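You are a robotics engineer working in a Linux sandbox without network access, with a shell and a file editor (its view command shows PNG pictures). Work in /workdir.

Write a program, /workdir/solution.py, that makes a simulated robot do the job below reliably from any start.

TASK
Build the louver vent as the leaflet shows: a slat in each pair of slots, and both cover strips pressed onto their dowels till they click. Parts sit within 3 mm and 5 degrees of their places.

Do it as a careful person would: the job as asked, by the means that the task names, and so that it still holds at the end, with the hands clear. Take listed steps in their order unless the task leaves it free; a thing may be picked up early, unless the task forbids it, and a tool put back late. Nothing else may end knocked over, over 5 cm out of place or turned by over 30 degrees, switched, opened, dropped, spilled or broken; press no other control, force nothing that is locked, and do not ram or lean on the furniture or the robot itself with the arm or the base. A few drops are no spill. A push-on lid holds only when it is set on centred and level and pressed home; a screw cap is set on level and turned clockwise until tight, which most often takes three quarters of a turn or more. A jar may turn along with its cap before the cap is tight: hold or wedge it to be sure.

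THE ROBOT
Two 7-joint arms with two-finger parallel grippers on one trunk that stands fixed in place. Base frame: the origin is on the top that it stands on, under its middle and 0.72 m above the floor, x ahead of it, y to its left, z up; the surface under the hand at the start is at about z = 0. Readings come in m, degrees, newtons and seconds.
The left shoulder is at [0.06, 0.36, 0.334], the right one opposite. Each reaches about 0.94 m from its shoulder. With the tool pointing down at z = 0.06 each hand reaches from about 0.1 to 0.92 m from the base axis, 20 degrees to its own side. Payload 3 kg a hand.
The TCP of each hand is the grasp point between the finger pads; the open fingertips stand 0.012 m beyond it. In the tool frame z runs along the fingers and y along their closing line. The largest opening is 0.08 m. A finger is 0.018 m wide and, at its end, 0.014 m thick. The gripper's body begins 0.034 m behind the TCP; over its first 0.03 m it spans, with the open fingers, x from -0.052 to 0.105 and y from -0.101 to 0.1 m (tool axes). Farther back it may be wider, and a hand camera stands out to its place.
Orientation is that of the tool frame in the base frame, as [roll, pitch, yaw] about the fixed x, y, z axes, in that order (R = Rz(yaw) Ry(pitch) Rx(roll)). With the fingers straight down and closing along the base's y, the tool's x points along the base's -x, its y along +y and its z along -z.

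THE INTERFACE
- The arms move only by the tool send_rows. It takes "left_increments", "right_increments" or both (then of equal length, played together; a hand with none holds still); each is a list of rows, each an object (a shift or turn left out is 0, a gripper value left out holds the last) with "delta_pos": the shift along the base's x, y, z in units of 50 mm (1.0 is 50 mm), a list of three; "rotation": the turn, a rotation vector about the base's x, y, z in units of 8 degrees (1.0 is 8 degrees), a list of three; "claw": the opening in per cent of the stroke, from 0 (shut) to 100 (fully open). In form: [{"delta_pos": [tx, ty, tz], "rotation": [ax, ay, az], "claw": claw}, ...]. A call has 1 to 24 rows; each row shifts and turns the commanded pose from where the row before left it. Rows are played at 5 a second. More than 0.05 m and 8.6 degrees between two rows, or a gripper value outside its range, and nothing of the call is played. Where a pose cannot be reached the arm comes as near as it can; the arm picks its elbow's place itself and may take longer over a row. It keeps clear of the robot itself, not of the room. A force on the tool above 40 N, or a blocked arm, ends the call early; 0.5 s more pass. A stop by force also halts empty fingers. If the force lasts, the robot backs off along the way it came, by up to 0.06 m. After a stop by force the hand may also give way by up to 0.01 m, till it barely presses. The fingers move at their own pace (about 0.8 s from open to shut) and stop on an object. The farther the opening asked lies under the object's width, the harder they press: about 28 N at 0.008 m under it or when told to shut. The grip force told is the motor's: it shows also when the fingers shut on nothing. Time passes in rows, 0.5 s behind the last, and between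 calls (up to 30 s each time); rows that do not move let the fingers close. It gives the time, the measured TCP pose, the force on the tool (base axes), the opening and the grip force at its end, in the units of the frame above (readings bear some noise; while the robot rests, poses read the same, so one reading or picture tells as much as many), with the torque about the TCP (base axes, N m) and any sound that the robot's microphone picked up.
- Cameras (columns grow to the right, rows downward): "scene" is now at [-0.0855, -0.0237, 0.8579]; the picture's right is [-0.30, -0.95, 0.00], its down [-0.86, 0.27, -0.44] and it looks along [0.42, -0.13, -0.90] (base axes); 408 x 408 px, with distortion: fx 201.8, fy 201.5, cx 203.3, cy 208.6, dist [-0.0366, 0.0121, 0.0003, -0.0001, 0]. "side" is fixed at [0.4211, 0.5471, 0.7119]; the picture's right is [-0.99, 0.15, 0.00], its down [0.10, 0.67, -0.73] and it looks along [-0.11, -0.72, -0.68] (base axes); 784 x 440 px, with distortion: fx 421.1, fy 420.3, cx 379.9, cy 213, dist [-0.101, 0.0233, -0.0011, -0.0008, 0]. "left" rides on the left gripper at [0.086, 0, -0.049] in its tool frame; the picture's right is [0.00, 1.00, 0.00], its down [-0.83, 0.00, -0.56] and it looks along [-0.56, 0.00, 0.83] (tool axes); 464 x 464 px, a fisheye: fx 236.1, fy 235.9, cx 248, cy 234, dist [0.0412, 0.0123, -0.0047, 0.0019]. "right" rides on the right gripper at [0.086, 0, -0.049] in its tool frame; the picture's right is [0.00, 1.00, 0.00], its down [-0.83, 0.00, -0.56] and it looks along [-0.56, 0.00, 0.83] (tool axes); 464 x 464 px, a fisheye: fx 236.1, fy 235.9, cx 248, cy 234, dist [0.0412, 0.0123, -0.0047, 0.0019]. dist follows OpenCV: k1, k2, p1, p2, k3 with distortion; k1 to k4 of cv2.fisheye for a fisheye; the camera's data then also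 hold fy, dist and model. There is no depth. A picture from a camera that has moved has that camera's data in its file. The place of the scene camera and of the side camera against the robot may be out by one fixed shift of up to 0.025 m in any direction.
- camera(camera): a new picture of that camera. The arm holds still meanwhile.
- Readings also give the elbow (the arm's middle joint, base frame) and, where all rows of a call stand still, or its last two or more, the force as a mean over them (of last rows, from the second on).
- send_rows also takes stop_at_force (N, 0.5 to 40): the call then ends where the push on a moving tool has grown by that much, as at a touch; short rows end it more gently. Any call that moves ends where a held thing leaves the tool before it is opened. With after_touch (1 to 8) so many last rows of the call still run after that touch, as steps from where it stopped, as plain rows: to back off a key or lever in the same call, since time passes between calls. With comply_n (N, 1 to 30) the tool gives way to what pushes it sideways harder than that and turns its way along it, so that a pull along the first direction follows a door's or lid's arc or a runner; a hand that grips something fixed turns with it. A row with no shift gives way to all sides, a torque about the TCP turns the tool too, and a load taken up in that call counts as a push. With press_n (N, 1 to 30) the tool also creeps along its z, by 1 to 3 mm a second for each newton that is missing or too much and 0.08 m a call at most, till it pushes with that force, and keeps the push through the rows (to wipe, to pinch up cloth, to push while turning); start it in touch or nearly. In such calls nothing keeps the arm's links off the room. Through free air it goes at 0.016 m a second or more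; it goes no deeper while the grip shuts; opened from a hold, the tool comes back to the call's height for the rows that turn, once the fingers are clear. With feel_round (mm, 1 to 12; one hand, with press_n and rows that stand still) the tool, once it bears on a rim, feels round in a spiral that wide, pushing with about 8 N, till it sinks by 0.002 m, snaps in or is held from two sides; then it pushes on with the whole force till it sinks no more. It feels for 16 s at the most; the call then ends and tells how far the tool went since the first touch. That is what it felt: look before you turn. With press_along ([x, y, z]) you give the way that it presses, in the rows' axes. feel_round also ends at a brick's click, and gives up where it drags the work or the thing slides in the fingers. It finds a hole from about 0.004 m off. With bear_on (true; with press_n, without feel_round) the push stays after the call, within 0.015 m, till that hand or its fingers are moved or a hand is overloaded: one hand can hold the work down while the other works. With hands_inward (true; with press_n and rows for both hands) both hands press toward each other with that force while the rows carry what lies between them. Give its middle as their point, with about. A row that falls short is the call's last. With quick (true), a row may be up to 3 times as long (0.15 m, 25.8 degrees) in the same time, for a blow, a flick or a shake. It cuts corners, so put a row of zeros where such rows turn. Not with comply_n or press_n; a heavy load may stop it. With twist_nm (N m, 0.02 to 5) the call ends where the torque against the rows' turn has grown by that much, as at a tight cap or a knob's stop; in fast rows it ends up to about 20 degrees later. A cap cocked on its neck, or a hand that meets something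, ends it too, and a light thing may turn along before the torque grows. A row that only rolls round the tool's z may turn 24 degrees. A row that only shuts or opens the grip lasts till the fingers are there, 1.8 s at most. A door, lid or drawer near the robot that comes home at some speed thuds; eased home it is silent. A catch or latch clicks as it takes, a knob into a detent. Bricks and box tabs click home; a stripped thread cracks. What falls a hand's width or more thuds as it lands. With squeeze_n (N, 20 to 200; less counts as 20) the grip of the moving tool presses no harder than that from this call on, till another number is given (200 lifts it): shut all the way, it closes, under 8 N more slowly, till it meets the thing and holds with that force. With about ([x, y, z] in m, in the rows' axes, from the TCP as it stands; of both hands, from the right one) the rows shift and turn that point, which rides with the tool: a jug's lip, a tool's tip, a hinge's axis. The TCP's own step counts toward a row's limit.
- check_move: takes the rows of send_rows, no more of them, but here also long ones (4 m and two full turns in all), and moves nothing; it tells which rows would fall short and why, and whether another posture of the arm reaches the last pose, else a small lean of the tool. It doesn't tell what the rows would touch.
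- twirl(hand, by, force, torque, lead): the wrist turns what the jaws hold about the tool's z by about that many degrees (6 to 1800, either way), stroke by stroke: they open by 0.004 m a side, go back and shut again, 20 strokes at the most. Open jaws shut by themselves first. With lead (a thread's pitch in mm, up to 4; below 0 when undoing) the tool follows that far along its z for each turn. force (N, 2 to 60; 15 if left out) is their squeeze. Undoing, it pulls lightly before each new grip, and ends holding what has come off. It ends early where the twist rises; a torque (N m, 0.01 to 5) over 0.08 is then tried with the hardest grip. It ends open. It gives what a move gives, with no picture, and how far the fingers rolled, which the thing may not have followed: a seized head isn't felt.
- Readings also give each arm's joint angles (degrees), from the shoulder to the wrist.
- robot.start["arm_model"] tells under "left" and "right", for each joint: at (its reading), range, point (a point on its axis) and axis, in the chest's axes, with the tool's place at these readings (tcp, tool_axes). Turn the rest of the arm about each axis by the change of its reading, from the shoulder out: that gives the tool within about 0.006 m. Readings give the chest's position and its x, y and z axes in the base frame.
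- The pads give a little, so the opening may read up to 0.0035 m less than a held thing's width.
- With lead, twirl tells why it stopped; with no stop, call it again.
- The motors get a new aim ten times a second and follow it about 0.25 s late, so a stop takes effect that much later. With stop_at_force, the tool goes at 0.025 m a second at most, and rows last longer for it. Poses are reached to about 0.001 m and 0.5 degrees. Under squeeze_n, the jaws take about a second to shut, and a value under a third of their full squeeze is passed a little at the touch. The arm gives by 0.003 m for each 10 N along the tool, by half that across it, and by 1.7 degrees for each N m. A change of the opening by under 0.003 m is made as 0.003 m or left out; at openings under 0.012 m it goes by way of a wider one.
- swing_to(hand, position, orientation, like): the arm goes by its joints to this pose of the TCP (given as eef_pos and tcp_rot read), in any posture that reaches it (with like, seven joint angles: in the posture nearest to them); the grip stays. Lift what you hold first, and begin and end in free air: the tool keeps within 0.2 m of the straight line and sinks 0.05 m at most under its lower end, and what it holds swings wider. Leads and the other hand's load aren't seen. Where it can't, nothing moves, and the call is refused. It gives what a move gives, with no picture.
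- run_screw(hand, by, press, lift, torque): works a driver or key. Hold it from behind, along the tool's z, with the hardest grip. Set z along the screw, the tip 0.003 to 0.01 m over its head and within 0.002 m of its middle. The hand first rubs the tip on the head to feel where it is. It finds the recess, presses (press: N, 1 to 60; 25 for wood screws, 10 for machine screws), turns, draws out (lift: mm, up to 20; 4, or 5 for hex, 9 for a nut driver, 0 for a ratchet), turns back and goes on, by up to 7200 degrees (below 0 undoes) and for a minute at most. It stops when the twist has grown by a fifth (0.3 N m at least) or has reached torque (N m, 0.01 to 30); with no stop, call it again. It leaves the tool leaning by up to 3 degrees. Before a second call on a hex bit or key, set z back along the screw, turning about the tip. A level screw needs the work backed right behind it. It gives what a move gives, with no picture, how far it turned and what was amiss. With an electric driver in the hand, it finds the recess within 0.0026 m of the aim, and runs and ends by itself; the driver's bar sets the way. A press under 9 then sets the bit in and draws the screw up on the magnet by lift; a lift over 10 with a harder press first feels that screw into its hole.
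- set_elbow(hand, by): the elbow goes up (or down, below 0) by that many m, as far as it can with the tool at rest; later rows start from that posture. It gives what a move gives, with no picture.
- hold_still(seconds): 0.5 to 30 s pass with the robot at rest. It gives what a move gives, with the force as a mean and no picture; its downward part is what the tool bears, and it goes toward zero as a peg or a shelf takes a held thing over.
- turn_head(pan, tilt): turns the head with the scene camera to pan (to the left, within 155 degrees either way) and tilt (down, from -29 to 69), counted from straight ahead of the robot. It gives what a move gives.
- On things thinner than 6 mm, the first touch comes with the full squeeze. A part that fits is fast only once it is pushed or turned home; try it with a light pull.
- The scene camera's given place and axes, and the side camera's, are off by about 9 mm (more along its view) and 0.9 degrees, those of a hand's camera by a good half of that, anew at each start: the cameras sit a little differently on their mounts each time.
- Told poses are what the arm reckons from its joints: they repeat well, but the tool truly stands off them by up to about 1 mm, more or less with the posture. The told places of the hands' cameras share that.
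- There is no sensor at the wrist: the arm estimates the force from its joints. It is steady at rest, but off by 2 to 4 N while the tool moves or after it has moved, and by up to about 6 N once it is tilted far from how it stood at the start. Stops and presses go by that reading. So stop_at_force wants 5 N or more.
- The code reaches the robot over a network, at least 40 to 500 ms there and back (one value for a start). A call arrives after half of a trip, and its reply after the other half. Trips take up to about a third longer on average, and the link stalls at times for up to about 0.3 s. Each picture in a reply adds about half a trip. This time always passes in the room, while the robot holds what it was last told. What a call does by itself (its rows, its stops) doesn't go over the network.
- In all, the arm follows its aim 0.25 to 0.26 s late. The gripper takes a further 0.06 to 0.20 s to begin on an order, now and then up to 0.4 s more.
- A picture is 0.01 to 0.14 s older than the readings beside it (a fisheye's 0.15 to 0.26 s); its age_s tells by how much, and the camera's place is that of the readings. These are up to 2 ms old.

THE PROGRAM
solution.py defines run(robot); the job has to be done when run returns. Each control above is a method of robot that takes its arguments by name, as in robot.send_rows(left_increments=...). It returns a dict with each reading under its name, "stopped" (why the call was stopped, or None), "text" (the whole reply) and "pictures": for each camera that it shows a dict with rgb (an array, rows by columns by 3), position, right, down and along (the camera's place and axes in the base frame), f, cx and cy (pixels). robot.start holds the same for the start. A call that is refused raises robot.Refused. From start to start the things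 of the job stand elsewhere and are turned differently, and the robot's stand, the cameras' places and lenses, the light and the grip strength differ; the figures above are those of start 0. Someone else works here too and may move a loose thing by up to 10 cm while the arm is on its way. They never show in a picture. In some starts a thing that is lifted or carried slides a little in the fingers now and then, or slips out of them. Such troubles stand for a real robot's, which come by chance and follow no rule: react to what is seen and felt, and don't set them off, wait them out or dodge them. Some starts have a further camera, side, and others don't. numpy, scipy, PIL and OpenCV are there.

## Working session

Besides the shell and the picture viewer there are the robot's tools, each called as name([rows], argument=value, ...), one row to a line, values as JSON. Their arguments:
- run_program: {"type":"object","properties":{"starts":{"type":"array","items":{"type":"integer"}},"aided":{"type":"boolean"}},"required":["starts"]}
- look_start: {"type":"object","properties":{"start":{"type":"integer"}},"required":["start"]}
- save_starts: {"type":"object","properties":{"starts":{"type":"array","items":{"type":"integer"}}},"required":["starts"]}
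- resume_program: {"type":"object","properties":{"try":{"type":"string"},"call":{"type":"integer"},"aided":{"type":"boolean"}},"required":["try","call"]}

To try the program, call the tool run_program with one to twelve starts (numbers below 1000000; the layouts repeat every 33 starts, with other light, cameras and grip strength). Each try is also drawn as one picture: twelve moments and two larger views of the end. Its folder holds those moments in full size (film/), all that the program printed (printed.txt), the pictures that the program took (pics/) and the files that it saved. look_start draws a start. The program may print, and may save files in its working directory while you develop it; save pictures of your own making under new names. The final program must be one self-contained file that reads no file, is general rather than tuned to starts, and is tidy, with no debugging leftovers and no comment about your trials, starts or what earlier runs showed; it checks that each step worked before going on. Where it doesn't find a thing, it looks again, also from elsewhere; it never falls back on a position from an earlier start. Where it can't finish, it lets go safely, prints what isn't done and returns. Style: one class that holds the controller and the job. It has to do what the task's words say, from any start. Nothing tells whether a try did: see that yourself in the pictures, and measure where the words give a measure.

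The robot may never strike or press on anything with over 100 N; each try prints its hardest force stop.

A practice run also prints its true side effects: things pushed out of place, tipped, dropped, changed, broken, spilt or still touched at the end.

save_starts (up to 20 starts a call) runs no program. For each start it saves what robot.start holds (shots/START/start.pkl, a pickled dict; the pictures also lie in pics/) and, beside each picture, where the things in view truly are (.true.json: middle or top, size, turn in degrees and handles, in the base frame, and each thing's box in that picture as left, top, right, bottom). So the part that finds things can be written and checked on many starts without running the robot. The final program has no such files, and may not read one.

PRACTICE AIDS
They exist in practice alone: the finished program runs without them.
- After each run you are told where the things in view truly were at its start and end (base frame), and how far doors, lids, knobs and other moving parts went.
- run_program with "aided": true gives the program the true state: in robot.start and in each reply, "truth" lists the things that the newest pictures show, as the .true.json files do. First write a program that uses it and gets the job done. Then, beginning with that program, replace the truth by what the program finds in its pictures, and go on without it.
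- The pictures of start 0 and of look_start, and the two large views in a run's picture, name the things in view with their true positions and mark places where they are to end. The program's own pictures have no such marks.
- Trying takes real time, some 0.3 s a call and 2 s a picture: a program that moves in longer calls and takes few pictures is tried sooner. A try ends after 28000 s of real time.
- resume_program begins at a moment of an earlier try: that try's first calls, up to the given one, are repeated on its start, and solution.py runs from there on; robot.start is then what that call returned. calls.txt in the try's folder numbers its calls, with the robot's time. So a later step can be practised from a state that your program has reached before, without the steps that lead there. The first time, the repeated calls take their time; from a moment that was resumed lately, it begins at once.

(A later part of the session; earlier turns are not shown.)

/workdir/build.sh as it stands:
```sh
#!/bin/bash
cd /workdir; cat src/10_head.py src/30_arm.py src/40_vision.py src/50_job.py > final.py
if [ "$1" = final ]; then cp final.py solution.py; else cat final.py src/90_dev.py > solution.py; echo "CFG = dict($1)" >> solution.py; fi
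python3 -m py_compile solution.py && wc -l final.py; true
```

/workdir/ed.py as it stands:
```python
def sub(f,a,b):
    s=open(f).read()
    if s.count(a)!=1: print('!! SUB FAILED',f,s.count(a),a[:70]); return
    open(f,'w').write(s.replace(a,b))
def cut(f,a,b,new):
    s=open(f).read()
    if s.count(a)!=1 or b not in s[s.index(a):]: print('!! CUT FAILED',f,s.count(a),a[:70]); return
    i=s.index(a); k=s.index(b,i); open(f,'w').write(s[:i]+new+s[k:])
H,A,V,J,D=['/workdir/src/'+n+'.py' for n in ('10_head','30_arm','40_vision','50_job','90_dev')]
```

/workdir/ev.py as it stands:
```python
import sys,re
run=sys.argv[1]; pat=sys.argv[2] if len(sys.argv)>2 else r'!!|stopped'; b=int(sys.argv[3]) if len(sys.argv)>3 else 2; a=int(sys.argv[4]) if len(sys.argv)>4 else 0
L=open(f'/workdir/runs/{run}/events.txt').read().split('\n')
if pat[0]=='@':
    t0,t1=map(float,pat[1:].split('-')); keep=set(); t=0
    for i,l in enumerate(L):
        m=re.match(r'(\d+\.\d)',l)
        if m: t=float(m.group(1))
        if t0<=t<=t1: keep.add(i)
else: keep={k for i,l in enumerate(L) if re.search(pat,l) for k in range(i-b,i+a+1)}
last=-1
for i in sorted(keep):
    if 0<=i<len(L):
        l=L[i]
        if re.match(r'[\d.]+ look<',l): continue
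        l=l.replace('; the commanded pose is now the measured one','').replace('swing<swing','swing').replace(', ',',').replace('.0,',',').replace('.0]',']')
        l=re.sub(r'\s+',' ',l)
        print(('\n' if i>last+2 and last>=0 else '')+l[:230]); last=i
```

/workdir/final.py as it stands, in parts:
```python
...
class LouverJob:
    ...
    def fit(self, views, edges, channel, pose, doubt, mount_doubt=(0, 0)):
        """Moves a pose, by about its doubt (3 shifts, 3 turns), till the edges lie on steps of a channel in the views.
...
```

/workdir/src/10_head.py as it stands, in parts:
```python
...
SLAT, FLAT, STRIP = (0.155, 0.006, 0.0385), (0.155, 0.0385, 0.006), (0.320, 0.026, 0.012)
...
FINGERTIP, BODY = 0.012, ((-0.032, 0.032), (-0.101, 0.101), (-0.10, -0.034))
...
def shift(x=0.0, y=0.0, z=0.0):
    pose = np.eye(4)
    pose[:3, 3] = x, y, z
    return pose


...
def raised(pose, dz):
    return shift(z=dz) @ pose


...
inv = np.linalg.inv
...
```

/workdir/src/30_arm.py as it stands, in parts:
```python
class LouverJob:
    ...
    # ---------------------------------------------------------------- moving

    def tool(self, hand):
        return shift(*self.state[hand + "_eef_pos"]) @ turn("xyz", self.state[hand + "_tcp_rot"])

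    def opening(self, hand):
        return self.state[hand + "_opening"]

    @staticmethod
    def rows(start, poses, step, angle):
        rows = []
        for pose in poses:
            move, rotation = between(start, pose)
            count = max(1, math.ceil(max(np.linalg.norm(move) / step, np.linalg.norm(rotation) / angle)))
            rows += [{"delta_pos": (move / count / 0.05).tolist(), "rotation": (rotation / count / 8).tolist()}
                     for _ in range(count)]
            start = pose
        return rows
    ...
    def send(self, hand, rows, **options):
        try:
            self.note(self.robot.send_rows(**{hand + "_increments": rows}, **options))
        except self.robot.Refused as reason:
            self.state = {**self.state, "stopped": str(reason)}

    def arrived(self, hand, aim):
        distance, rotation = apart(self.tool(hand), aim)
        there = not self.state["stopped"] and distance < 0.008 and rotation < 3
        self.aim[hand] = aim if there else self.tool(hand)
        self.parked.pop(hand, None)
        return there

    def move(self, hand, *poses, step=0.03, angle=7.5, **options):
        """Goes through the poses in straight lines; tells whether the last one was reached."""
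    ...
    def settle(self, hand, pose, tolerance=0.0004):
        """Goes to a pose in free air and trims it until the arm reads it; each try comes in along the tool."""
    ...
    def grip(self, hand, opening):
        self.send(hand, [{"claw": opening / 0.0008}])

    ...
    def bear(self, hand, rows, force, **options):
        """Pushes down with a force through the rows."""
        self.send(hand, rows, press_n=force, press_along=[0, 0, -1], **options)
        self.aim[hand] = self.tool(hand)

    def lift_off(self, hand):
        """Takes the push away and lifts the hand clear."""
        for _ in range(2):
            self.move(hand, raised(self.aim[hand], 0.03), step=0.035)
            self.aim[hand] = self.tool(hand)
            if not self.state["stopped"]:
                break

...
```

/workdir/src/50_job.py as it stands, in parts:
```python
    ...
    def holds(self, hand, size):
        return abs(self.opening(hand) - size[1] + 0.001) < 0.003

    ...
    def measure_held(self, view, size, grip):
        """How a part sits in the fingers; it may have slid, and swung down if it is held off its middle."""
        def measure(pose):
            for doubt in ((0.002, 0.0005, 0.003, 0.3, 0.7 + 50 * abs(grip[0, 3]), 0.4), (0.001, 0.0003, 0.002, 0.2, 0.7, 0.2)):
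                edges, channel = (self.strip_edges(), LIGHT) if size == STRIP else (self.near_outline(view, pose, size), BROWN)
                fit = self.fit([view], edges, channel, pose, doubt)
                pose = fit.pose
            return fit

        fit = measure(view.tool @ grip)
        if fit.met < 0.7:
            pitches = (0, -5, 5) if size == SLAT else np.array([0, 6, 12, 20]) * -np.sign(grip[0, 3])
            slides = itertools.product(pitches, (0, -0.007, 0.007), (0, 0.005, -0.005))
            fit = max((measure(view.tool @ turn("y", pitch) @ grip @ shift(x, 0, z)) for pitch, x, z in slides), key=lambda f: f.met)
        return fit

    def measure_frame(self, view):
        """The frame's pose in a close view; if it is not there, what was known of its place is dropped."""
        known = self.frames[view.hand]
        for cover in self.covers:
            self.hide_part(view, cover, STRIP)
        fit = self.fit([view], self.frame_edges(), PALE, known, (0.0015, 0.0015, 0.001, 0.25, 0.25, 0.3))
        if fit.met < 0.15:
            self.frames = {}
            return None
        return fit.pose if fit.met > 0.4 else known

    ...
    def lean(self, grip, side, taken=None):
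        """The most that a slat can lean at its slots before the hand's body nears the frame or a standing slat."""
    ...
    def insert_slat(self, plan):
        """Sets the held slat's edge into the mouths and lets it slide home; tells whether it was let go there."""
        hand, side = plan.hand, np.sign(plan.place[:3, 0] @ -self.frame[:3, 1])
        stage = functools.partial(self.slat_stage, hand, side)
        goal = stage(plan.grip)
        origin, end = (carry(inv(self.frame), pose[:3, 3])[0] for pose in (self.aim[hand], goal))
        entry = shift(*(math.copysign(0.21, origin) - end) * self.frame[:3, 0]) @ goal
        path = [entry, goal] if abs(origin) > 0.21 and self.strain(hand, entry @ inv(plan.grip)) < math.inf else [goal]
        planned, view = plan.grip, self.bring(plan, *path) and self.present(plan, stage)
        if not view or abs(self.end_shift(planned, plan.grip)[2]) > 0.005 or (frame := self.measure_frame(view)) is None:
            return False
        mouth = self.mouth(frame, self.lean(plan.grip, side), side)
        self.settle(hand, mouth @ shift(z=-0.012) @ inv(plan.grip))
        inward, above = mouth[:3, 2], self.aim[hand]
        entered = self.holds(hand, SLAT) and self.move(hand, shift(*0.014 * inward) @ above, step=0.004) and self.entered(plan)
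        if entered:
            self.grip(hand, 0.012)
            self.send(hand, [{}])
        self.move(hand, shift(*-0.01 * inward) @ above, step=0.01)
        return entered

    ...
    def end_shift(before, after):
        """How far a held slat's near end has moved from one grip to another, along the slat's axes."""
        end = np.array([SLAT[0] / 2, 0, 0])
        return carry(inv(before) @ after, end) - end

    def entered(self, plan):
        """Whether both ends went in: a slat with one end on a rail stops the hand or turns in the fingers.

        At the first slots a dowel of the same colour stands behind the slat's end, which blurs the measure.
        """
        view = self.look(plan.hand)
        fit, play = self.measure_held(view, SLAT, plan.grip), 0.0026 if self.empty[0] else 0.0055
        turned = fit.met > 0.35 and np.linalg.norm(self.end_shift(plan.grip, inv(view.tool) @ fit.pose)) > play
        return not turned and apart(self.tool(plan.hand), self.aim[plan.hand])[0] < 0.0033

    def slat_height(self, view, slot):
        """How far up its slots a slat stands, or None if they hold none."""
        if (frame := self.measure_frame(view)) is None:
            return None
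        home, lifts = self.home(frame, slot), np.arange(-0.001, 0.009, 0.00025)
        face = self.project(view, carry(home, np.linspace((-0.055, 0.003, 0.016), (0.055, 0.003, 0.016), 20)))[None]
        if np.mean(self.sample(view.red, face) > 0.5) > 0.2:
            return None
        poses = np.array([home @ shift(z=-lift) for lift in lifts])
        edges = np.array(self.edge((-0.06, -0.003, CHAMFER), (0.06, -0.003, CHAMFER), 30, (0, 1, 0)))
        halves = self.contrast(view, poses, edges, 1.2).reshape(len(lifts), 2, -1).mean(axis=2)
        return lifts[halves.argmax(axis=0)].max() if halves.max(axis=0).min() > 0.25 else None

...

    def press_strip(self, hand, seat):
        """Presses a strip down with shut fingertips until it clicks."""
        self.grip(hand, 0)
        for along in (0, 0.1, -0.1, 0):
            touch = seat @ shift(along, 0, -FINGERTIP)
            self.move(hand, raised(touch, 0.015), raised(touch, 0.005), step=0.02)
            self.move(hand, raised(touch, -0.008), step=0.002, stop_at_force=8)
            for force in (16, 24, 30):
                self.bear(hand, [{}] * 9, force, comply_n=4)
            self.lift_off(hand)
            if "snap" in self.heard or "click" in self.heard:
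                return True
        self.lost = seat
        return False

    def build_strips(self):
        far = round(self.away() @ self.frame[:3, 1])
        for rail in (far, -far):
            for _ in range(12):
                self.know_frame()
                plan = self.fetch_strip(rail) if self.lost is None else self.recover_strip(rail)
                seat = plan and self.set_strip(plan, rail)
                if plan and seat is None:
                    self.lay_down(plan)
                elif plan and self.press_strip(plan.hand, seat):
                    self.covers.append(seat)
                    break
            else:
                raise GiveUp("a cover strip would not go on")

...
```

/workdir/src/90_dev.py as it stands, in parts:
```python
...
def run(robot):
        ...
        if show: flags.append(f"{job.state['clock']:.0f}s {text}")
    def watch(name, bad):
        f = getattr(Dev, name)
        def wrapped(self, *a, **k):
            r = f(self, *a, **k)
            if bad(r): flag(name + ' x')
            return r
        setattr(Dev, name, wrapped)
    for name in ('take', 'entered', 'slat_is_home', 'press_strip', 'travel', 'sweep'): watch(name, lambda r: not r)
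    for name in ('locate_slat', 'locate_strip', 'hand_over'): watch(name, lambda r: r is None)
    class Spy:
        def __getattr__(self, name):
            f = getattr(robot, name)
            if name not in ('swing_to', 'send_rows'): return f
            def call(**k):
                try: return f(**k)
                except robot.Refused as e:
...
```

```bash
cd /workdir; cat > e5.py <<'E'
from ed import *
sub(A,'''        self.aim[hand] = aim if there else self.tool(hand)
''','''        self.aim[hand] = aim if there and "out of reach" not in self.state["text"] else self.tool(hand)
''')
sub(A,'''    @staticmethod
    def rows(''','''    def force(self, hand):
        return np.array(self.state[hand + "_contact_force"])

    @staticmethod
    def rows(''')
sub(J,'''        if fit.met < 0.7:
            pitches = (0, -5, 5) if size == SLAT else np.array([0, 6, 12, 20]) * -np.sign(grip[0, 3])
''','''        if fit.met < (0.5 if size == SLAT else 0.7):
            pitches = (0,) if size == SLAT else np.array([0, 6, 12, 20]) * -np.sign(grip[0, 3])
''')
cut(J,'''        if not view or abs(self.end_shift(''','''    def slat_height''','''        if not view or abs((inv(planned) @ plan.grip)[2, 3]) > 0.005 or (frame := self.measure_frame(view)) is None:
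            return False
        mouth = self.mouth(frame, self.lean(plan.grip, side), side)
        self.settle(hand, mouth @ shift(z=-0.012) @ inv(plan.grip))
        inward, above, free = mouth[:3, 2], self.aim[hand], self.force(hand)
        lowered = self.holds(hand, SLAT) and self.move(hand, shift(*0.014 * inward) @ above, step=0.004)
        entered = lowered and np.linalg.norm(self.force(hand) - free) < 11
        if entered:
            self.grip(hand, 0.012)
            self.send(hand, [{}])
        self.move(hand, shift(*-0.01 * inward) @ above, step=0.01)
        return entered

''')
cut(D,'''        def entered(self''','''        def measure_frame''','')
sub(D,"('take', 'entered', ","('take', 'insert_slat', ")
E
python3 e5.py; python3 ev.py 033_start18 @790-850 | cut -c1-220
```

```text
790.2 move<set_strip<build_strips r [361.2,-100.6,54] [179.9,-9.9,-89.5] F=[0.7,-1.9,1.5] o=0.0251 q=[50,14,-8,151,-14,22,-35] ["stopped in row 6 (right hand): the force on the tool changed by as much as was asked; the c
795.5 bear<set_strip<build_strips r [361.8,-101.1,53.2] [180,-9.9,-89.3] F=[1.3,-1.4,1.8] o=0.0251 q=[50,14,-8,151,-15,22,-35] ['the right tool went since the first touch: [0.0001,-0.0005,-0.0004]','stopped in row 5 (rig
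796.6 grip<set_strip<build_strips r [361.7,-101.1,53.1] [180,-9.9,-89.3] F=[1.9,-1.3,0.4] o=0.0341 q=[50,14,-8,151,-15,22,-35] 
797.4 move<lift_off<set_strip r [361.3,-101.2,83.4] [-179.9,-9.8,-89.3] F=[2.3,-1.5,-1] o=0.0341 q=[50,9,-8,152,-14,27,-36] 
798.6 grip<press_strip<build_strips r [361.4,-101.2,83.2] [180,-9.9,-89.3] F=[2.1,-1.6,-1] o=0.0 q=[50,9,-8,152,-14,27,-36] 
800.2 move<press_strip<build_strips r [361.7,-30.7,66.2] [179.8,0,-89.7] F=[0.6,-1.6,3.8] o=0.0 q=[47,16,1,147,0,17,-43] 
801.4 move<press_strip<build_strips r [361.8,-30.8,66.3] [179.8,0,-89.7] F=[1.9,-1,2.3] o=0.0 q=[47,16,1,147,0,18,-43] ["stopped in row 3 (right hand): the force on the tool changed by as much as was asked; the commanded
803.9 bear<press_strip<build_strips r [362.1,-30.5,66.1] [-180,0.4,-89.7] F=[1.1,-3.3,15.6] o=0.0 q=[46,16,1,147,0,17,-43] 
806.3 bear<press_strip<build_strips r [362.1,-30.5,66.1] [180,0.7,-89.7] F=[-0.7,-4,25.2] o=0.0 q=[46,16,1,147,0,16,-43] 
808.7 bear<press_strip<build_strips r [362.1,-30.5,66] [-179.8,0.9,-89.6] F=[0.8,-3.8,29.4] o=0.0 q=[46,16,2,147,0,16,-44] 
809.5 move<lift_off<press_strip r [359.6,-33,83.3] [179.7,0.1,-89.7] F=[1.1,-0.5,-1.7] o=0.0 q=[46,13,1,148,0,20,-43] 
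811.3 move<press_strip<build_strips r [362,-131,66] [179.7,0.1,-89.6] F=[1.4,-1.5,1.3] o=0.0 q=[38,9,0,159,1,12,-54] 
812.7 move<press_strip<build_strips r [362.5,-130.7,62.7] [179.7,0.1,-89.6] F=[1.1,-1.2,2.5] o=0.0 q=[38,10,0,159,1,11,-54] ["stopped in row 4 (right hand): the force on the tool changed by as much as was asked; the comm
815.2 bear<press_strip<build_strips r [362.8,-130.6,62.5] [179.9,0.4,-89.6] F=[0.1,-2,15.1] o=0.0 q=[37,10,0,159,2,11,-55] 
817.6 bear<press_strip<build_strips r [362.8,-130.6,62.5] [-179.9,0.7,-89.6] F=[0.2,-2.7,24.9] o=0.0 q=[37,10,1,159,2,10,-55] 
820.0 bear<press_strip<build_strips r [362.8,-130.7,62.3] [-179.9,1.2,-89.5] F=[-0.7,-2.7,31.2] o=0.0 q=[35,10,2,159,3,10,-56] 
820.8 move<lift_off<press_strip r [360.2,-132.2,81.3] [180,0.8,-89.5] F=[1.5,-1.4,0.9] o=0.0 q=[36,6,1,160,2,14,-55] 
824.0 move<press_strip<build_strips r [362.2,69.8,70.1] [179.5,-0.2,-90] F=[1.1,-0.2,-0.2] o=0.0 q=[50,24,5,131,-4,26,-32] ['stopped in row 12 (right hand): the force on the tool passed its limit at 40 N (the readings ar
!! HIT move<press_strip<build_strips
825.3 move<press_strip<build_strips r [362.5,69.9,70] [179.5,-0.2,-90] F=[1.8,-1.3,0.9] o=0.0 q=[50,24,5,131,-4,26,-32] ["stopped in row 3 (right hand): the force on the tool changed by as much as was asked; the commande
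827.7 bear<press_strip<build_strips r [362.8,70.7,69.8] [180,0.9,-89.9] F=[-1,-4,18.4] o=0.0 q=[49,24,5,132,-4,24,-33] 
830.1 bear<press_strip<build_strips r [362.8,70.7,69.7] [-179.8,1.1,-89.9] F=[-1.5,-3.1,21.9] o=0.0 q=[49,24,5,132,-4,23,-33] 
832.5 bear<press_strip<build_strips r [362.8,70.6,69.6] [-179.9,1.5,-89.8] F=[-0.6,-2.7,27.9] o=0.0 q=[49,24,6,132,-4,23,-33] 
833.4 move<lift_off<press_strip r [360.6,66.9,85.9] [-180,0.6,-89.9] F=[1.1,-0.3,-0.4] o=0.0 q=[49,21,6,133,-4,26,-33] 
835.2 move<press_strip<build_strips r [361,-30.7,66.3] [-180,0.3,-89.7] F=[1.6,-1.1,2.3] o=0.0 q=[42,16,5,147,-4,17,-40] 
836.4 move<press_strip<build_strips r [361.1,-30.4,66.3] [-180,0.3,-89.7] F=[1.9,-1.6,2.6] o=0.0 q=[42,16,5,147,-4,17,-40] ["stopped in row 3 (right hand): the force on the tool changed by as much as was asked; the comma
838.8 bear<press_strip<build_strips r [361.3,-29.9,66.2] [-179.9,0.6,-89.7] F=[1.7,-3.6,14.4] o=0.0001 q=[42,16,5,147,-4,17,-40] 
841.2 bear<press_strip<build_strips r [361.3,-29.9,66.1] [-179.8,0.9,-89.7] F=[-1.2,-4,24.1] o=0.0001 q=[41,16,5,147,-4,16,-40] 
843.7 bear<press_strip<build_strips r [361.4,-30,66] [179.9,1.5,-89.6] F=[-1,-3.8,30.5] o=0.0001 q=[40,16,6,147,-2,16,-42] 
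844.6 move<lift_off<press_strip r [359.4,-32.6,84.3] [179.3,0.6,-89.7] F=[2.1,-0.2,0.2] o=0.0 q=[40,12,7,148,-2,20,-42] 
!! press_strip x
845.8 move<withdraw<look_round r [359.2,-32.4,125.3] [179.3,0.6,-89.7] F=[2.4,-1.2,-0.6] o=0.0 q=[39,6,8,148,0,26,-43] 
847.4 grip<look_round<find_stray r [359.3,-32.4,125.1] [179.3,0.6,-89.7] F=[2.5,-1.2,-0.7] o=0.0796 q=[39,6,8,148,0,26,-43] 
850.0 swing<travel<look_round r [421,-30.4,220.2] [-179.9,-20.1,-180] F=[1.7,-0.3,-1.9] o=0.0796 q=[36,7,2,125,13,64,31] 
```

```bash
cd /workdir; python3 ev.py 033_start20 "HIT" 5 2 | cut -c1-200; grep -h "passed its limit" runs/033_start2[04]/events.txt runs/032_start2/events.txt | cut -c1-600; grep -n -i "hardest\|force stop" runs/033_start20/*.txt | head; grep -n -B1 -A1 "passed its limit" runs/033_start20/calls.txt | cut -c1-400
```

```text
548.9 move<press_strip<build_strips l [361.2,70.6,61.2] [180,0.1,90.6] F=[0,-0.2,1.1] o=0.0 q=[45,14,-1,152,1,14,-46] ["stopped in row 4 (left hand): the force on the tool changed by as much as was as
551.5 bear<press_strip<build_strips l [361.3,70.6,61] [179.9,0.1,90.7] F=[-1.2,1.4,15.8] o=0.0 q=[45,14,-1,152,1,14,-46] 
554.2 bear<press_strip<build_strips l [361.4,70.6,60.8] [179.9,0.1,90.7] F=[-3.2,3.2,23.8] o=0.0 q=[45,14,-1,152,1,14,-46] 
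556.9 bear<press_strip<build_strips l [360.8,70.9,60] [180,0.3,90.7] F=[-2.8,2.6,32] o=0.0 q=[45,14,-1,152,2,14,-47] ['heard: snap']
558.0 move<lift_off<press_strip l [360.4,70.5,60.1] [-179.9,0,90.7] F=[-0.2,-0.4,2.1] o=0.0 q=[45,14,-1,152,1,14,-46] ['stopped in row 1 (left hand): the force on the tool passed its limit at 40 N (th
!! HIT move<lift_off<press_strip
559.1 move<lift_off<press_strip l [361.4,71.3,89.9] [180,0.2,90.7] F=[0.3,-1.3,-1] o=0.0 q=[45,8,-1,153,1,18,-46] 
560.6 move<withdraw<park l [360.9,71.2,125.5] [180,0.2,90.7] F=[0.7,-1.8,-1.8] o=0.0 q=[45,2,-1,153,0,24,-46] 
558.0 move<lift_off<press_strip l [360.4, 70.5, 60.1] [-179.9, 0.0, 90.7] F=[-0.2, -0.4, 2.1] o=0.0 q=[45, 14, -1, 152, 1, 14, -46] ['stopped in row 1 (left hand): the force on the tool passed its limit at 40 N (the readings are from after the stop); the commanded pose is now the measured one']
586.8 move<lift_off<press_strip r [361.2, -29.4, 60.6] [179.9, 0.0, -89.9] F=[0.7, 0.4, -0.9] o=0.0 q=[49, 17, -1, 146, 1, 17, -43] ['stopped in row 1 (right hand): the force on the tool passed its limit at 40 N (the readings are from after the stop); the commanded pose is now the measured one']
415.7 move<lift_off<press_strip l [527.9, -29.6, 60.4] [-180.0, 0.0, 89.7] F=[0.0, -1.7, 0.4] o=0.002 q=[40, 34, 0, 114, 0, 32, -50] ['stopped in row 1 (left hand): the force on the tool passed its limit at 40 N (the readings are from after the stop); the commanded pose is now the measured one']
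```

```bash
cd /workdir; cat > e6.py <<'E'
from ed import *
cut(J,'    def press_strip(self','    def build_strips','''    def press_strip(self, hand, seat):
        """Presses a strip down with shut fingertips until it clicks; one that rides on top of a dowel is not forced."""
        self.grip(hand, 0)
        for along in (0, 0.1, -0.1, 0):
            touch = seat @ shift(along, 0, -FINGERTIP)
            self.move(hand, raised(touch, 0.016), step=0.02)
            self.move(hand, raised(touch, -0.008), step=0.003, stop_at_force=8)
            self.bear(hand, [{}] * 9, 16, comply_n=4)
            seated = self.tool(hand)[2, 3] < touch[2, 3] + 0.004
            for force in (24, 30, 5) if seated else ():
                self.bear(hand, [{}] * 9, force, comply_n=4)
            self.lift_off(hand)
            if seated and ("snap" in self.heard or "click" in self.heard):
                return True
            if not seated:
                break
        self.lost = seat
        return False

''')
E
python3 e6.py; ./build.sh 'limit=1100'; grep -h 'bear<press_strip' runs/033*/events.txt | awk '{print $6}' | tr -d '],' | sort -n | uniq -c | awk '{printf "%s:%s ",$2,$1}'; grep -ho "heard: [a-z ,]*" runs/03[23]*/events.txt | sort | uniq -c
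```

```text
1373 final.py
59.7:1 59.8:1 59.9:2 60.0:4 60.1:1 60.2:3 60.3:5 60.4:11 60.5:4 60.6:6 60.7:1 60.8:2 61.0:4 61.1:4 61.2:3 61.3:4 61.4:3 61.5:7 61.6:3 62.3:1 62.5:2 66.0:2 66.1:3 66.2:1 69.6:1 69.7:1 69.8:1      37 heard: snap
```

run_program(starts=[15,22,26,29,14,17,31,32,0,1,3,4], aided=true)

```text
start 15: the program ran to its end; ended at 552 s after 441 calls; force stops 0; side effects: none; picture: runs/034_start15/film.png
truly, at the start (base frame, m): louver slat middle [0.33, 0.429, 0.031], turned -124.0 degrees; louver slat middle [0.308, 0.395, 0.031], turned -124.0 degrees; louver slat middle [0.286, 0.362, 0.031], turned -124.0 degrees; louver slat middle [0.264, 0.329, 0.031], turned -124.0 degrees; louver slat middle [0.419, -0.268, 0.031], turned -67.0 degrees; louver slat middle [0.435, -0.305, 0.031], turned -67.0 degrees; louver slat middle [0.451, -0.341, 0.031], turned -67.0 degrees; louver slat middle [0.466, -0.378, 0.031], turned -67.0 degrees; louver slat middle [0.482, -0.415, 0.031], turned -67.0 degrees; cover strip middle [0.126, 0.116, 0.006], turned 106.0 degrees; cover strip middle [0.221, 0.047, 0.006], turned -89.0 degrees; leaflet middle [0.635, 0.065, 0.133], turned -90.0 degrees; slat stand middle [0.451, -0.341, 0.012], turned 23.0 degrees; folding rule middle [0.68, -0.45, 0.017], turned -80.0 degrees; louver frame middle [0.395, 0.02, 0.023], turned -90.0 degrees
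truly, at the end (base frame, m): louver slat middle [0.395, 0.133, 0.02], turned -90.0 degrees; louver slat middle [0.394, 0.077, 0.02], turned -90.0 degrees; louver slat middle [0.395, 0.049, 0.02], turned -90.0 degrees; louver slat middle [0.395, 0.105, 0.02], turned -90.0 degrees; louver slat middle [0.395, -0.091, 0.02], turned -90.0 degrees; louver slat middle [0.395, -0.063, 0.02], turned -90.0 degrees; louver slat middle [0.394, 0.021, 0.02], turned -90.0 degrees; louver slat middle [0.395, -0.007, 0.02], turned -90.0 degrees; louver slat middle [0.395, -0.035, 0.02], turned -90.0 degrees; cover strip middle [0.312, 0.021, 0.042], turned 90.0 degrees; cover strip middle [0.478, 0.021, 0.042], turned -90.0 degrees
empty [] covers 2 forced 0 224s swing failed right [0.264 0.331 0.125]; 224s travel x; 286s swing failed right [0.263 0.33  0.125]; 286s travel x; 347s swing failed right [0.265 0.333 0.125]; 347s travel x

start 22: the program ran to its end; ended at 477 s after 381 calls; force stops 0; side effects: none; picture: runs/034_start22/film.png
truly, at the start (base frame, m): louver slat middle [0.34, 0.433, 0.031], turned -103.0 degrees; louver slat middle [0.331, 0.395, 0.031], turned -103.0 degrees; louver slat middle [0.322, 0.356, 0.031], turned -103.0 degrees; louver slat middle [0.313, 0.317, 0.031], turned -103.0 degrees; louver slat middle [0.405, -0.27, 0.031], turned -102.0 degrees; louver slat middle [0.397, -0.309, 0.031], turned -102.0 degrees; louver slat middle [0.389, -0.348, 0.031], turned -102.0 degrees; louver slat middle [0.38, -0.387, 0.031], turned -102.0 degrees; louver slat middle [0.372, -0.427, 0.031], turned -102.0 degrees; cover strip middle [0.133, 0.004, 0.006], turned -80.0 degrees; cover strip middle [0.227, 0.022,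 0.006], turned -86.0 degrees; leaflet middle [0.673, 0.057, 0.133], turned -91.0 degrees; folding rule middle [0.68, -0.45, 0.017], turned -80.0 degrees; slat stand middle [0.389, -0.348, 0.012], turned -12.0 degrees; louver frame middle [0.395, 0.02, 0.023], turned -90.0 degrees
truly, at the end (base frame, m): louver slat middle [0.395, 0.133, 0.02], turned -90.0 degrees; louver slat middle [0.395, 0.049, 0.02], turned -90.0 degrees; louver slat middle [0.395, 0.021, 0.02], turned -90.0 degrees; louver slat middle [0.395, -0.007, 0.02], turned -90.0 degrees; louver slat middle [0.395, -0.091, 0.02], turned -90.0 degrees; louver slat middle [0.395, -0.063, 0.02], turned -90.0 degrees; louver slat middle [0.395, -0.035, 0.02], turned -90.0 degrees; louver slat middle [0.395, 0.077, 0.02], turned -90.0 degrees; louver slat middle [0.395, 0.105, 0.02], turned -90.0 degrees; cover strip middle [0.312, 0.021, 0.042], turned -90.0 degrees; cover strip middle [0.478, 0.021, 0.042], turned -90.0 degrees
empty [] covers 2 forced 0

start 26: the program ran to its end; ended at 489 s after 372 calls; force stops 0; side effects: none; picture: runs/034_start26/film.png
truly, at the start (base frame, m): louver slat middle [0.431, 0.385, 0.031], turned -84.0 degrees; louver slat middle [0.435, 0.345, 0.031], turned -84.0 degrees; louver slat middle [0.439, 0.305, 0.031], turned -84.0 degrees; louver slat middle [0.443, 0.265, 0.031], turned -84.0 degrees; louver slat middle [0.35, -0.293, 0.031], turned -113.0 degrees; louver slat middle [0.335, -0.33, 0.031], turned -113.0 degrees; louver slat middle [0.319, -0.366, 0.031], turned -113.0 degrees; louver slat middle [0.303, -0.403, 0.031], turned -113.0 degrees; louver slat middle [0.288, -0.44, 0.031], turned -113.0 degrees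; cover strip middle [0.163, -0.038, 0.006], turned -97.0 degrees; cover strip middle [0.271, -0.064, 0.006], turned -95.0 degrees; slat stand middle [0.319, -0.366, 0.012], turned -23.0 degrees; leaflet middle [0.692, -0.122, 0.133], turned -95.0 degrees; louver frame middle [0.445, -0.03, 0.023], turned -90.0 degrees; slat stand middle [0.437, 0.325, 0.012], turned 6.0 degrees; spring clamp middle [0.751, 0.436, 0.012], turned -98.0 degrees
truly, at the end (base frame, m): louver slat middle [0.445, 0.027, 0.02], turned -90.0 degrees; louver slat middle [0.445, -0.001, 0.02], turned -90.0 degrees; louver slat middle [0.445, -0.029, 0.02], turned -90.0 degrees; louver slat middle [0.445, -0.057, 0.02], turned -90.0 degrees; louver slat middle [0.445, -0.141, 0.02], turned -90.0 degrees; louver slat middle [0.445, -0.113, 0.02], turned -90.0 degrees; louver slat middle [0.445, -0.085, 0.02], turned -90.0 degrees; louver slat middle [0.445, 0.055, 0.02], turned -90.0 degrees; louver slat middle [0.445, 0.083, 0.02], turned -90.0 degrees; cover strip middle [0.362, -0.029, 0.042], turned -90.0 degrees; cover strip middle [0.528, -0.03, 0.042], turned -90.0 degrees
empty [] covers 2 forced 0

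start 29: the program ran to its end; ended at 510 s after 377 calls; force stops 0; side effects: none; picture: runs/034_start29/film.png
truly, at the start (base frame, m): louver slat middle [0.496, 0.448, 0.031], turned -114.0 degrees; louver slat middle [0.48, 0.411, 0.031], turned -114.0 degrees; louver slat middle [0.463, 0.375, 0.031], turned -114.0 degrees; louver slat middle [0.447, 0.338, 0.031], turned -114.0 degrees; louver slat middle [0.346, -0.218, 0.031], turned -113.0 degrees; louver slat middle [0.331, -0.255, 0.031], turned -113.0 degrees; louver slat middle [0.315, -0.292, 0.031], turned -113.0 degrees; louver slat middle [0.3, -0.329, 0.031], turned -113.0 degrees; louver slat middle [0.284, -0.365, 0.031], turned -113.0 degrees; cover strip middle [0.147, 0.039, 0.006], turned -84.0 degrees; cover strip middle [0.257, 0.182, 0.006], turned 87.0 degrees; slat stand middle [0.471, 0.393, 0.012], turned -24.0 degrees; leaflet middle [0.704, 0.143, 0.133], turned -87.0 degrees; louver frame middle [0.445, 0.07, 0.023], turned -90.0 degrees; folding rule middle [0.73, -0.4, 0.017], turned -80.0 degrees; slat stand middle [0.315, -0.292, 0.012], turned -23.0 degrees
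truly, at the end (base frame, m): louver slat middle [0.445, 0.043, 0.02], turned -90.0 degrees; louver slat middle [0.444, 0.071, 0.02], turned -90.0 degrees; louver slat middle [0.445, 0.099, 0.02], turned -90.0 degrees; louver slat middle [0.445, 0.127, 0.02], turned -90.0 degrees; louver slat middle [0.445, -0.041, 0.02], turned -90.0 degrees; louver slat middle [0.445, -0.013, 0.02], turned -90.0 degrees; louver slat middle [0.445, 0.015, 0.02], turned -90.0 degrees; louver slat middle [0.445, 0.155, 0.02], turned -90.0 degrees; louver slat middle [0.444, 0.183, 0.02], turned -90.0 degrees; cover strip middle [0.362, 0.071, 0.042], turned -90.0 degrees; cover strip middle [0.528, 0.071, 0.042], turned 90.0 degrees
empty [] covers 2 forced 0

start 14: the program ran to its end; ended at 464 s after 374 calls; force stops 0; side effects: none; picture: runs/034_start14/film.png
truly, at the start (base frame, m): louver slat middle [0.32, 0.319, 0.031], turned -50.0 degrees; louver slat middle [0.346, 0.288, 0.031], turned -50.0 degrees; louver slat middle [0.371, 0.258, 0.031], turned -50.0 degrees; louver slat middle [0.397, 0.227, 0.031], turned -50.0 degrees; louver slat middle [0.404, -0.386, 0.031], turned -112.0 degrees; louver slat middle [0.389, -0.423, 0.031], turned -112.0 degrees; louver slat middle [0.374, -0.46, 0.031], turned -112.0 degrees; louver slat middle [0.359, -0.497, 0.031], turned -112.0 degrees; louver slat middle [0.344, -0.534, 0.031], turned -112.0 degrees; cover strip middle [0.13, -0.061, 0.006], turned 68.0 degrees; cover strip middle [0.264, -0.13, 0.006], turned -88.0 degrees; leaflet middle [0.71, -0.051, 0.133], turned -95.0 degrees; louver frame middle [0.445, -0.08, 0.023], turned -90.0 degrees; slat stand middle [0.374, -0.46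, 0.012], turned -22.0 degrees; folding rule middle [0.73, -0.55, 0.017], turned -80.0 degrees
truly, at the end (base frame, m): louver slat middle [0.445, -0.079, 0.02], turned -90.0 degrees; louver slat middle [0.444, -0.107, 0.02], turned -90.0 degrees; louver slat middle [0.445, -0.135, 0.02], turned -90.0 degrees; louver slat middle [0.445, -0.163, 0.02], turned -90.0 degrees; louver slat middle [0.445, -0.191, 0.02], turned -90.0 degrees; louver slat middle [0.445, -0.051, 0.02], turned -90.0 degrees; louver slat middle [0.445, -0.023, 0.02], turned -90.0 degrees; louver slat middle [0.445, 0.005, 0.02], turned -90.0 degrees; louver slat middle [0.445, 0.033, 0.02], turned -90.0 degrees; cover strip middle [0.362, -0.079, 0.042], turned 90.0 degrees; cover strip middle [0.528, -0.079, 0.042], turned -90.0 degrees
empty [] covers 2 forced 0

start 17: the program ran to its end; ended at 735 s after 461 calls; force stops 0; side effects: none; picture: runs/034_start17/film.png
truly, at the start (base frame, m): louver slat middle [0.33, 0.398, 0.031], turned -80.0 degrees; louver slat middle [0.337, 0.359, 0.031], turned -80.0 degrees; louver slat middle [0.344, 0.319, 0.031], turned -80.0 degrees; louver slat middle [0.351, 0.28, 0.031], turned -80.0 degrees; louver slat middle [0.457, -0.328, 0.031], turned -90.0 degrees; louver slat middle [0.457, -0.368, 0.031], turned -90.0 degrees; louver slat middle [0.457, -0.408, 0.031], turned -90.0 degrees; louver slat middle [0.457, -0.448, 0.031], turned -90.0 degrees; louver slat middle [0.458, -0.488, 0.031], turned -90.0 degrees; cover strip middle [0.193, 0.165, 0.006], turned -89.0 degrees; cover strip middle [0.224, -0.179, 0.006], turned -89.0 degrees; leaflet middle [0.703, -0.111, 0.133], turned -94.0 degrees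; slat stand middle [0.457, -0.408, 0.012], turned 0.0 degrees; folding rule middle [0.73, -0.5, 0.017], turned -80.0 degrees; louver frame middle [0.445, -0.03, 0.023], turned -90.0 degrees; spring clamp middle [0.751, 0.436, 0.012], turned -98.0 degrees
truly, at the end (base frame, m): louver slat middle [0.445, 0.082, 0.02], turned -90.0 degrees; louver slat middle [0.444, -0.002, 0.02], turned -90.0 degrees; louver slat middle [0.444, -0.03, 0.02], turned -90.0 degrees; louver slat middle [0.444, -0.058, 0.02], turned -90.0 degrees; louver slat middle [0.445, -0.142, 0.02], turned -90.0 degrees; louver slat middle [0.445, -0.114, 0.02], turned -90.0 degrees; louver slat middle [0.445, -0.086, 0.02], turned -90.0 degrees; louver slat middle [0.445, 0.026, 0.02], turned -90.0 degrees; louver slat middle [0.444, 0.054, 0.02], turned -90.0 degrees; cover strip middle [0.527, -0.031, 0.042], turned -90.0 degrees; cover strip middle [0.361, -0.03, 0.042], turned -90.0 degrees
empty [] covers 2 forced 0 321s insert_slat x; 648s locate_strip x

start 31: the program ran to its end; ended at 570 s after 374 calls; force stops 0; side effects: none; picture: runs/034_start31/film.png
truly, at the start (base frame, m): louver slat middle [0.32, 0.467, 0.031], turned -89.0 degrees; louver slat middle [0.32, 0.427, 0.031], turned -89.0 degrees; louver slat middle [0.321, 0.387, 0.031], turned -89.0 degrees; louver slat middle [0.321, 0.347, 0.031], turned -89.0 degrees; louver slat middle [0.52, -0.227, 0.031], turned -94.0 degrees; louver slat middle [0.518, -0.267, 0.031], turned -94.0 degrees; louver slat middle [0.515, -0.307, 0.031], turned -94.0 degrees; louver slat middle [0.513, -0.347, 0.031], turned -94.0 degrees; louver slat middle [0.51, -0.387, 0.031], turned -94.0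 degrees; cover strip middle [0.159, 0.149, 0.006], turned 95.0 degrees; cover strip middle [0.276, -0.042, 0.006], turned -93.0 degrees; leaflet middle [0.689, 0.125, 0.133], turned -89.0 degrees; slat stand middle [0.515, -0.307, 0.012], turned -4.0 degrees; louver frame middle [0.445, 0.07, 0.023], turned -90.0 degrees; folding rule middle [0.73, -0.4, 0.017], turned -80.0 degrees
truly, at the end (base frame, m): louver slat middle [0.445, 0.155, 0.02], turned -90.0 degrees; louver slat middle [0.445, 0.183, 0.02], turned -90.0 degrees; louver slat middle [0.445, 0.099, 0.02], turned -90.0 degrees; louver slat middle [0.445, 0.043, 0.02], turned -90.0 degrees; louver slat middle [0.445, -0.041, 0.02], turned -90.0 degrees; louver slat middle [0.445, -0.013, 0.02], turned -90.0 degrees; louver slat middle [0.445, 0.015, 0.02], turned -90.0 degrees; louver slat middle [0.445, 0.071, 0.02], turned -90.0 degrees; louver slat middle [0.445, 0.127, 0.02], turned -90.0 degrees; cover strip middle [0.528, 0.071, 0.042], turned 90.0 degrees; cover strip middle [0.362, 0.07, 0.042], turned -90.0 degrees
empty [] covers 2 forced 0

start 32: the program ran to its end; ended at 624 s after 486 calls; force stops 0; side effects: none; picture: runs/034_start32/film.png
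truly, at the start (base frame, m): louver slat middle [0.55, 0.393, 0.031], turned -126.0 degrees; louver slat middle [0.526, 0.36, 0.031], turned -126.0 degrees; louver slat middle [0.502, 0.328, 0.031], turned -126.0 degrees; louver slat middle [0.478, 0.296, 0.031], turned -126.0 degrees; louver slat middle [0.532, -0.288, 0.031], turned -96.0 degrees; louver slat middle [0.527, -0.328, 0.031], turned -96.0 degrees; louver slat middle [0.523, -0.368, 0.031], turned -96.0 degrees; louver slat middle [0.519, -0.407, 0.031], turned -96.0 degrees; louver slat middle [0.514, -0.447, 0.031], turned -96.0 degrees; cover strip middle [0.208, -0.223, 0.006], turned 92.0 degrees; cover strip middle [0.279, -0.097, 0.006], turned -89.0 degrees; slat stand middle [0.523, -0.368, 0.012], turned -6.0 degrees; leaflet middle [0.721, -0.004, 0.133], turned -90.0 degrees; louver frame middle [0.445, -0.03, 0.023], turned -90.0 degrees; slat stand middle [0.514, 0.344, 0.012], turned -36.0 degrees; folding rule middle [0.73, -0.5, 0.017], turned -80.0 degrees
truly, at the end (base frame, m): louver slat middle [0.445, 0.083, 0.02], turned -90.0 degrees; louver slat middle [0.445, 0.055, 0.02], turned -90.0 degrees; louver slat middle [0.445, -0.001, 0.02], turned -90.0 degrees; louver slat middle [0.445, 0.027, 0.02], turned -90.0 degrees; louver slat middle [0.445, -0.141, 0.02], turned -90.0 degrees; louver slat middle [0.445, -0.113, 0.02], turned -90.0 degrees; louver slat middle [0.445, -0.085, 0.02], turned -90.0 degrees; louver slat middle [0.445, -0.057, 0.02], turned -90.0 degrees; louver slat middle [0.445, -0.029, 0.02], turned -90.0 degrees; cover strip middle [0.528, -0.029, 0.042], turned 90.0 degrees; cover strip middle [0.362, -0.029, 0.042], turned -90.0 degrees
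empty [] covers 2 forced 0 284s SLIP; 284s sweep x; 284s insert_slat x; 302s drag; 402s insert_slat x

start 0: the program ran to its end; ended at 706 s after 522 calls; force stops 0; side effects: none; picture: runs/034_start0/film.png
truly, at the start (base frame, m): louver slat middle [0.409, 0.246, 0.031], turned -88.0 degrees; louver slat middle [0.41, 0.206, 0.031], turned -88.0 degrees; louver slat middle [0.412, 0.166, 0.031], turned -88.0 degrees; louver slat middle [0.413, 0.126, 0.031], turned -88.0 degrees; louver slat middle [0.345, -0.39, 0.031], turned -124.0 degrees; louver slat middle [0.322, -0.423, 0.031], turned -124.0 degrees; louver slat middle [0.3, -0.456, 0.031], turned -124.0 degrees; louver slat middle [0.278, -0.489, 0.031], turned -124.0 degrees; louver slat middle [0.256, -0.523, 0.031], turned -124.0 degrees; cover strip middle [0.215, -0.083, 0.006], turned -92.0 degrees; cover strip middle [0.276, -0.134, 0.006], turned -89.0 degrees; leaflet middle [0.702, -0.117, 0.133], turned -93.0 degrees; slat stand middle [0.3, -0.456, 0.012], turned -34.0 degrees; louver frame middle [0.445, -0.13, 0.023], turned -90.0 degrees; slat stand middle [0.411, 0.186, 0.012], turned 2.0 degrees
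truly, at the end (base frame, m): louver slat middle [0.445, -0.157, 0.02], turned -90.0 degrees; louver slat middle [0.445, -0.185, 0.02], turned -90.0 degrees; louver slat middle [0.445, -0.213, 0.02], turned -90.0 degrees; louver slat middle [0.445, -0.241, 0.02], turned -90.0 degrees; louver slat middle [0.445, -0.129, 0.02], turned -90.0 degrees; louver slat middle [0.445, -0.101, 0.02], turned -90.0 degrees; louver slat middle [0.445, -0.073, 0.02], turned -90.0 degrees; louver slat middle [0.445, -0.045, 0.02], turned -90.0 degrees; louver slat middle [0.445, -0.017, 0.02], turned -90.0 degrees; cover strip middle [0.528, -0.129, 0.042], turned -90.0 degrees; cover strip middle [0.362, -0.129, 0.042], turned -90.0 degrees
empty [] covers 2 forced 0 196s insert_slat x; 290s insert_slat x; 634s locate_strip x

start 1: the program ran to its end; ended at 525 s after 372 calls; force stops 0; side effects: none; picture: runs/034_start1/film.png
truly, at the start (base frame, m): louver slat middle [0.462, 0.498, 0.031], turned -88.0 degrees; louver slat middle [0.463, 0.458, 0.031], turned -88.0 degrees; louver slat middle [0.464, 0.418, 0.031], turned -88.0 degrees; louver slat middle [0.465, 0.378, 0.031], turned -88.0 degrees; louver slat middle [0.32, -0.186, 0.031], turned -91.0 degrees; louver slat middle [0.319, -0.226, 0.031], turned -91.0 degrees; louver slat middle [0.319, -0.266, 0.031], turned -91.0 degrees; louver slat middle [0.318, -0.306, 0.031], turned -91.0 degrees; louver slat middle [0.317, -0.346, 0.031], turned -91.0 degrees; cover strip middle [0.157, -0.021, 0.006], turned -77.0 degrees; cover strip middle [0.249, 0.073, 0.006], turned -85.0 degrees; leaflet middle [0.692, 0.199, 0.133], turned -90.0 degrees; slat stand middle [0.464, 0.438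, 0.012], turned 2.0 degrees; louver frame middle [0.445, 0.07, 0.023], turned -90.0 degrees; folding rule middle [0.73, -0.4, 0.017], turned -80.0 degrees; slat stand middle [0.319, -0.266, 0.012], turned -1.0 degrees
truly, at the end (base frame, m): louver slat middle [0.445, 0.183, 0.02], turned -90.0 degrees; louver slat middle [0.444, 0.155, 0.02], turned -90.0 degrees; louver slat middle [0.445, 0.127, 0.02], turned -90.0 degrees; louver slat middle [0.444, 0.099, 0.02], turned -90.0 degrees; louver slat middle [0.445, -0.041, 0.02], turned -90.0 degrees; louver slat middle [0.445, -0.013, 0.02], turned -90.0 degrees; louver slat middle [0.445, 0.015, 0.02], turned -90.0 degrees; louver slat middle [0.445, 0.043, 0.02], turned -90.0 degrees; louver slat middle [0.445, 0.071, 0.02], turned -90.0 degrees; cover strip middle [0.362, 0.07, 0.042], turned -90.0 degrees; cover strip middle [0.528, 0.07, 0.042], turned -90.0 degrees
empty [] covers 2 forced 0

start 3: the program ran to its end; ended at 465 s after 391 calls; force stops 0; side effects: none; picture: runs/034_start3/film.png
truly, at the start (base frame, m): louver slat middle [0.384, 0.471, 0.031], turned -108.0 degrees; louver slat middle [0.372, 0.433, 0.031], turned -108.0 degrees; louver slat middle [0.36, 0.395, 0.031], turned -108.0 degrees; louver slat middle [0.348, 0.357, 0.031], turned -108.0 degrees; louver slat middle [0.459, -0.213, 0.031], turned -90.0 degrees; louver slat middle [0.459, -0.253, 0.031], turned -90.0 degrees; louver slat middle [0.458, -0.293, 0.031], turned -90.0 degrees; louver slat middle [0.458, -0.333, 0.031], turned -90.0 degrees; louver slat middle [0.458, -0.373, 0.031], turned -90.0 degrees; cover strip middle [0.141, 0.124, 0.006], turned -92.0 degrees; cover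 strip middle [0.264, 0.09, 0.006], turned -81.0 degrees; leaflet middle [0.696, 0.084, 0.133], turned -89.0 degrees; slat stand middle [0.458, -0.293, 0.012], turned 0.0 degrees; folding rule middle [0.73, -0.4, 0.017], turned -80.0 degrees; louver frame middle [0.445, 0.07, 0.023], turned -90.0 degrees; slat stand middle [0.366, 0.414, 0.012], turned -18.0 degrees
truly, at the end (base frame, m): louver slat middle [0.445, 0.127, 0.02], turned -90.0 degrees; louver slat middle [0.445, 0.155, 0.02], turned -90.0 degrees; louver slat middle [0.445, 0.183, 0.02], turned -90.0 degrees; louver slat middle [0.445, 0.043, 0.02], turned -90.0 degrees; louver slat middle [0.445, -0.041, 0.02], turned -90.0 degrees; louver slat middle [0.445, -0.013, 0.02], turned -90.0 degrees; louver slat middle [0.445, 0.015, 0.02], turned -90.0 degrees; louver slat middle [0.445, 0.071, 0.02], turned -90.0 degrees; louver slat middle [0.445, 0.099, 0.02], turned -90.0 degrees; cover strip middle [0.362, 0.07, 0.042], turned -90.0 degrees; cover strip middle [0.528, 0.07, 0.042], turned -90.0 degrees
empty [] covers 2 forced 0

start 4: the program ran to its end; ended at 498 s after 388 calls; force stops 0; side effects: none; picture: runs/034_start4/film.png
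truly, at the start (base frame, m): louver slat middle [0.486, 0.456, 0.031], turned -90.0 degrees; louver slat middle [0.486, 0.416, 0.031], turned -90.0 degrees; louver slat middle [0.486, 0.376, 0.031], turned -90.0 degrees; louver slat middle [0.487, 0.336, 0.031], turned -90.0 degrees; louver slat middle [0.349, -0.263, 0.031], turned -116.0 degrees; louver slat middle [0.331, -0.299, 0.031], turned -116.0 degrees; louver slat middle [0.314, -0.335, 0.031], turned -116.0 degrees; louver slat middle [0.297, -0.371, 0.031], turned -116.0 degrees; louver slat middle [0.279, -0.407, 0.031], turned -116.0 degrees; cover strip middle [0.135, 0.073, 0.006], turned 68.0 degrees; cover strip middle [0.251, 0.025, 0.006], turned -93.0 degrees; leaflet middle [0.687, 0.097, 0.133], turned -88.0 degrees; slat stand middle [0.486, 0.396, 0.012], turned 0.0 degrees; folding rule middle [0.73, -0.45, 0.017], turned -80.0 degrees; louver frame middle [0.445, 0.02, 0.023], turned -90.0 degrees; spring clamp middle [0.751, 0.486, 0.012], turned -98.0 degrees
truly, at the end (base frame, m): louver slat middle [0.445, 0.077, 0.02], turned -90.0 degrees; louver slat middle [0.445, 0.049, 0.02], turned -90.0 degrees; louver slat middle [0.445, 0.021, 0.02], turned -90.0 degrees; louver slat middle [0.445, -0.007, 0.02], turned -90.0 degrees; louver slat middle [0.445, -0.091, 0.02], turned -90.0 degrees; louver slat middle [0.444, -0.063, 0.02], turned -90.0 degrees; louver slat middle [0.445, -0.035, 0.02], turned -90.0 degrees; louver slat middle [0.445, 0.105, 0.02], turned -90.0 degrees; louver slat middle [0.445, 0.133, 0.02], turned -90.0 degrees; cover strip middle [0.362, 0.02, 0.042], turned 90.0 degrees; cover strip middle [0.528, 0.02, 0.042], turned -90.0 degrees
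empty [] covers 2 forced 0 330s swing failed left [ 0.28  -0.407  0.125]; 330s travel x
```

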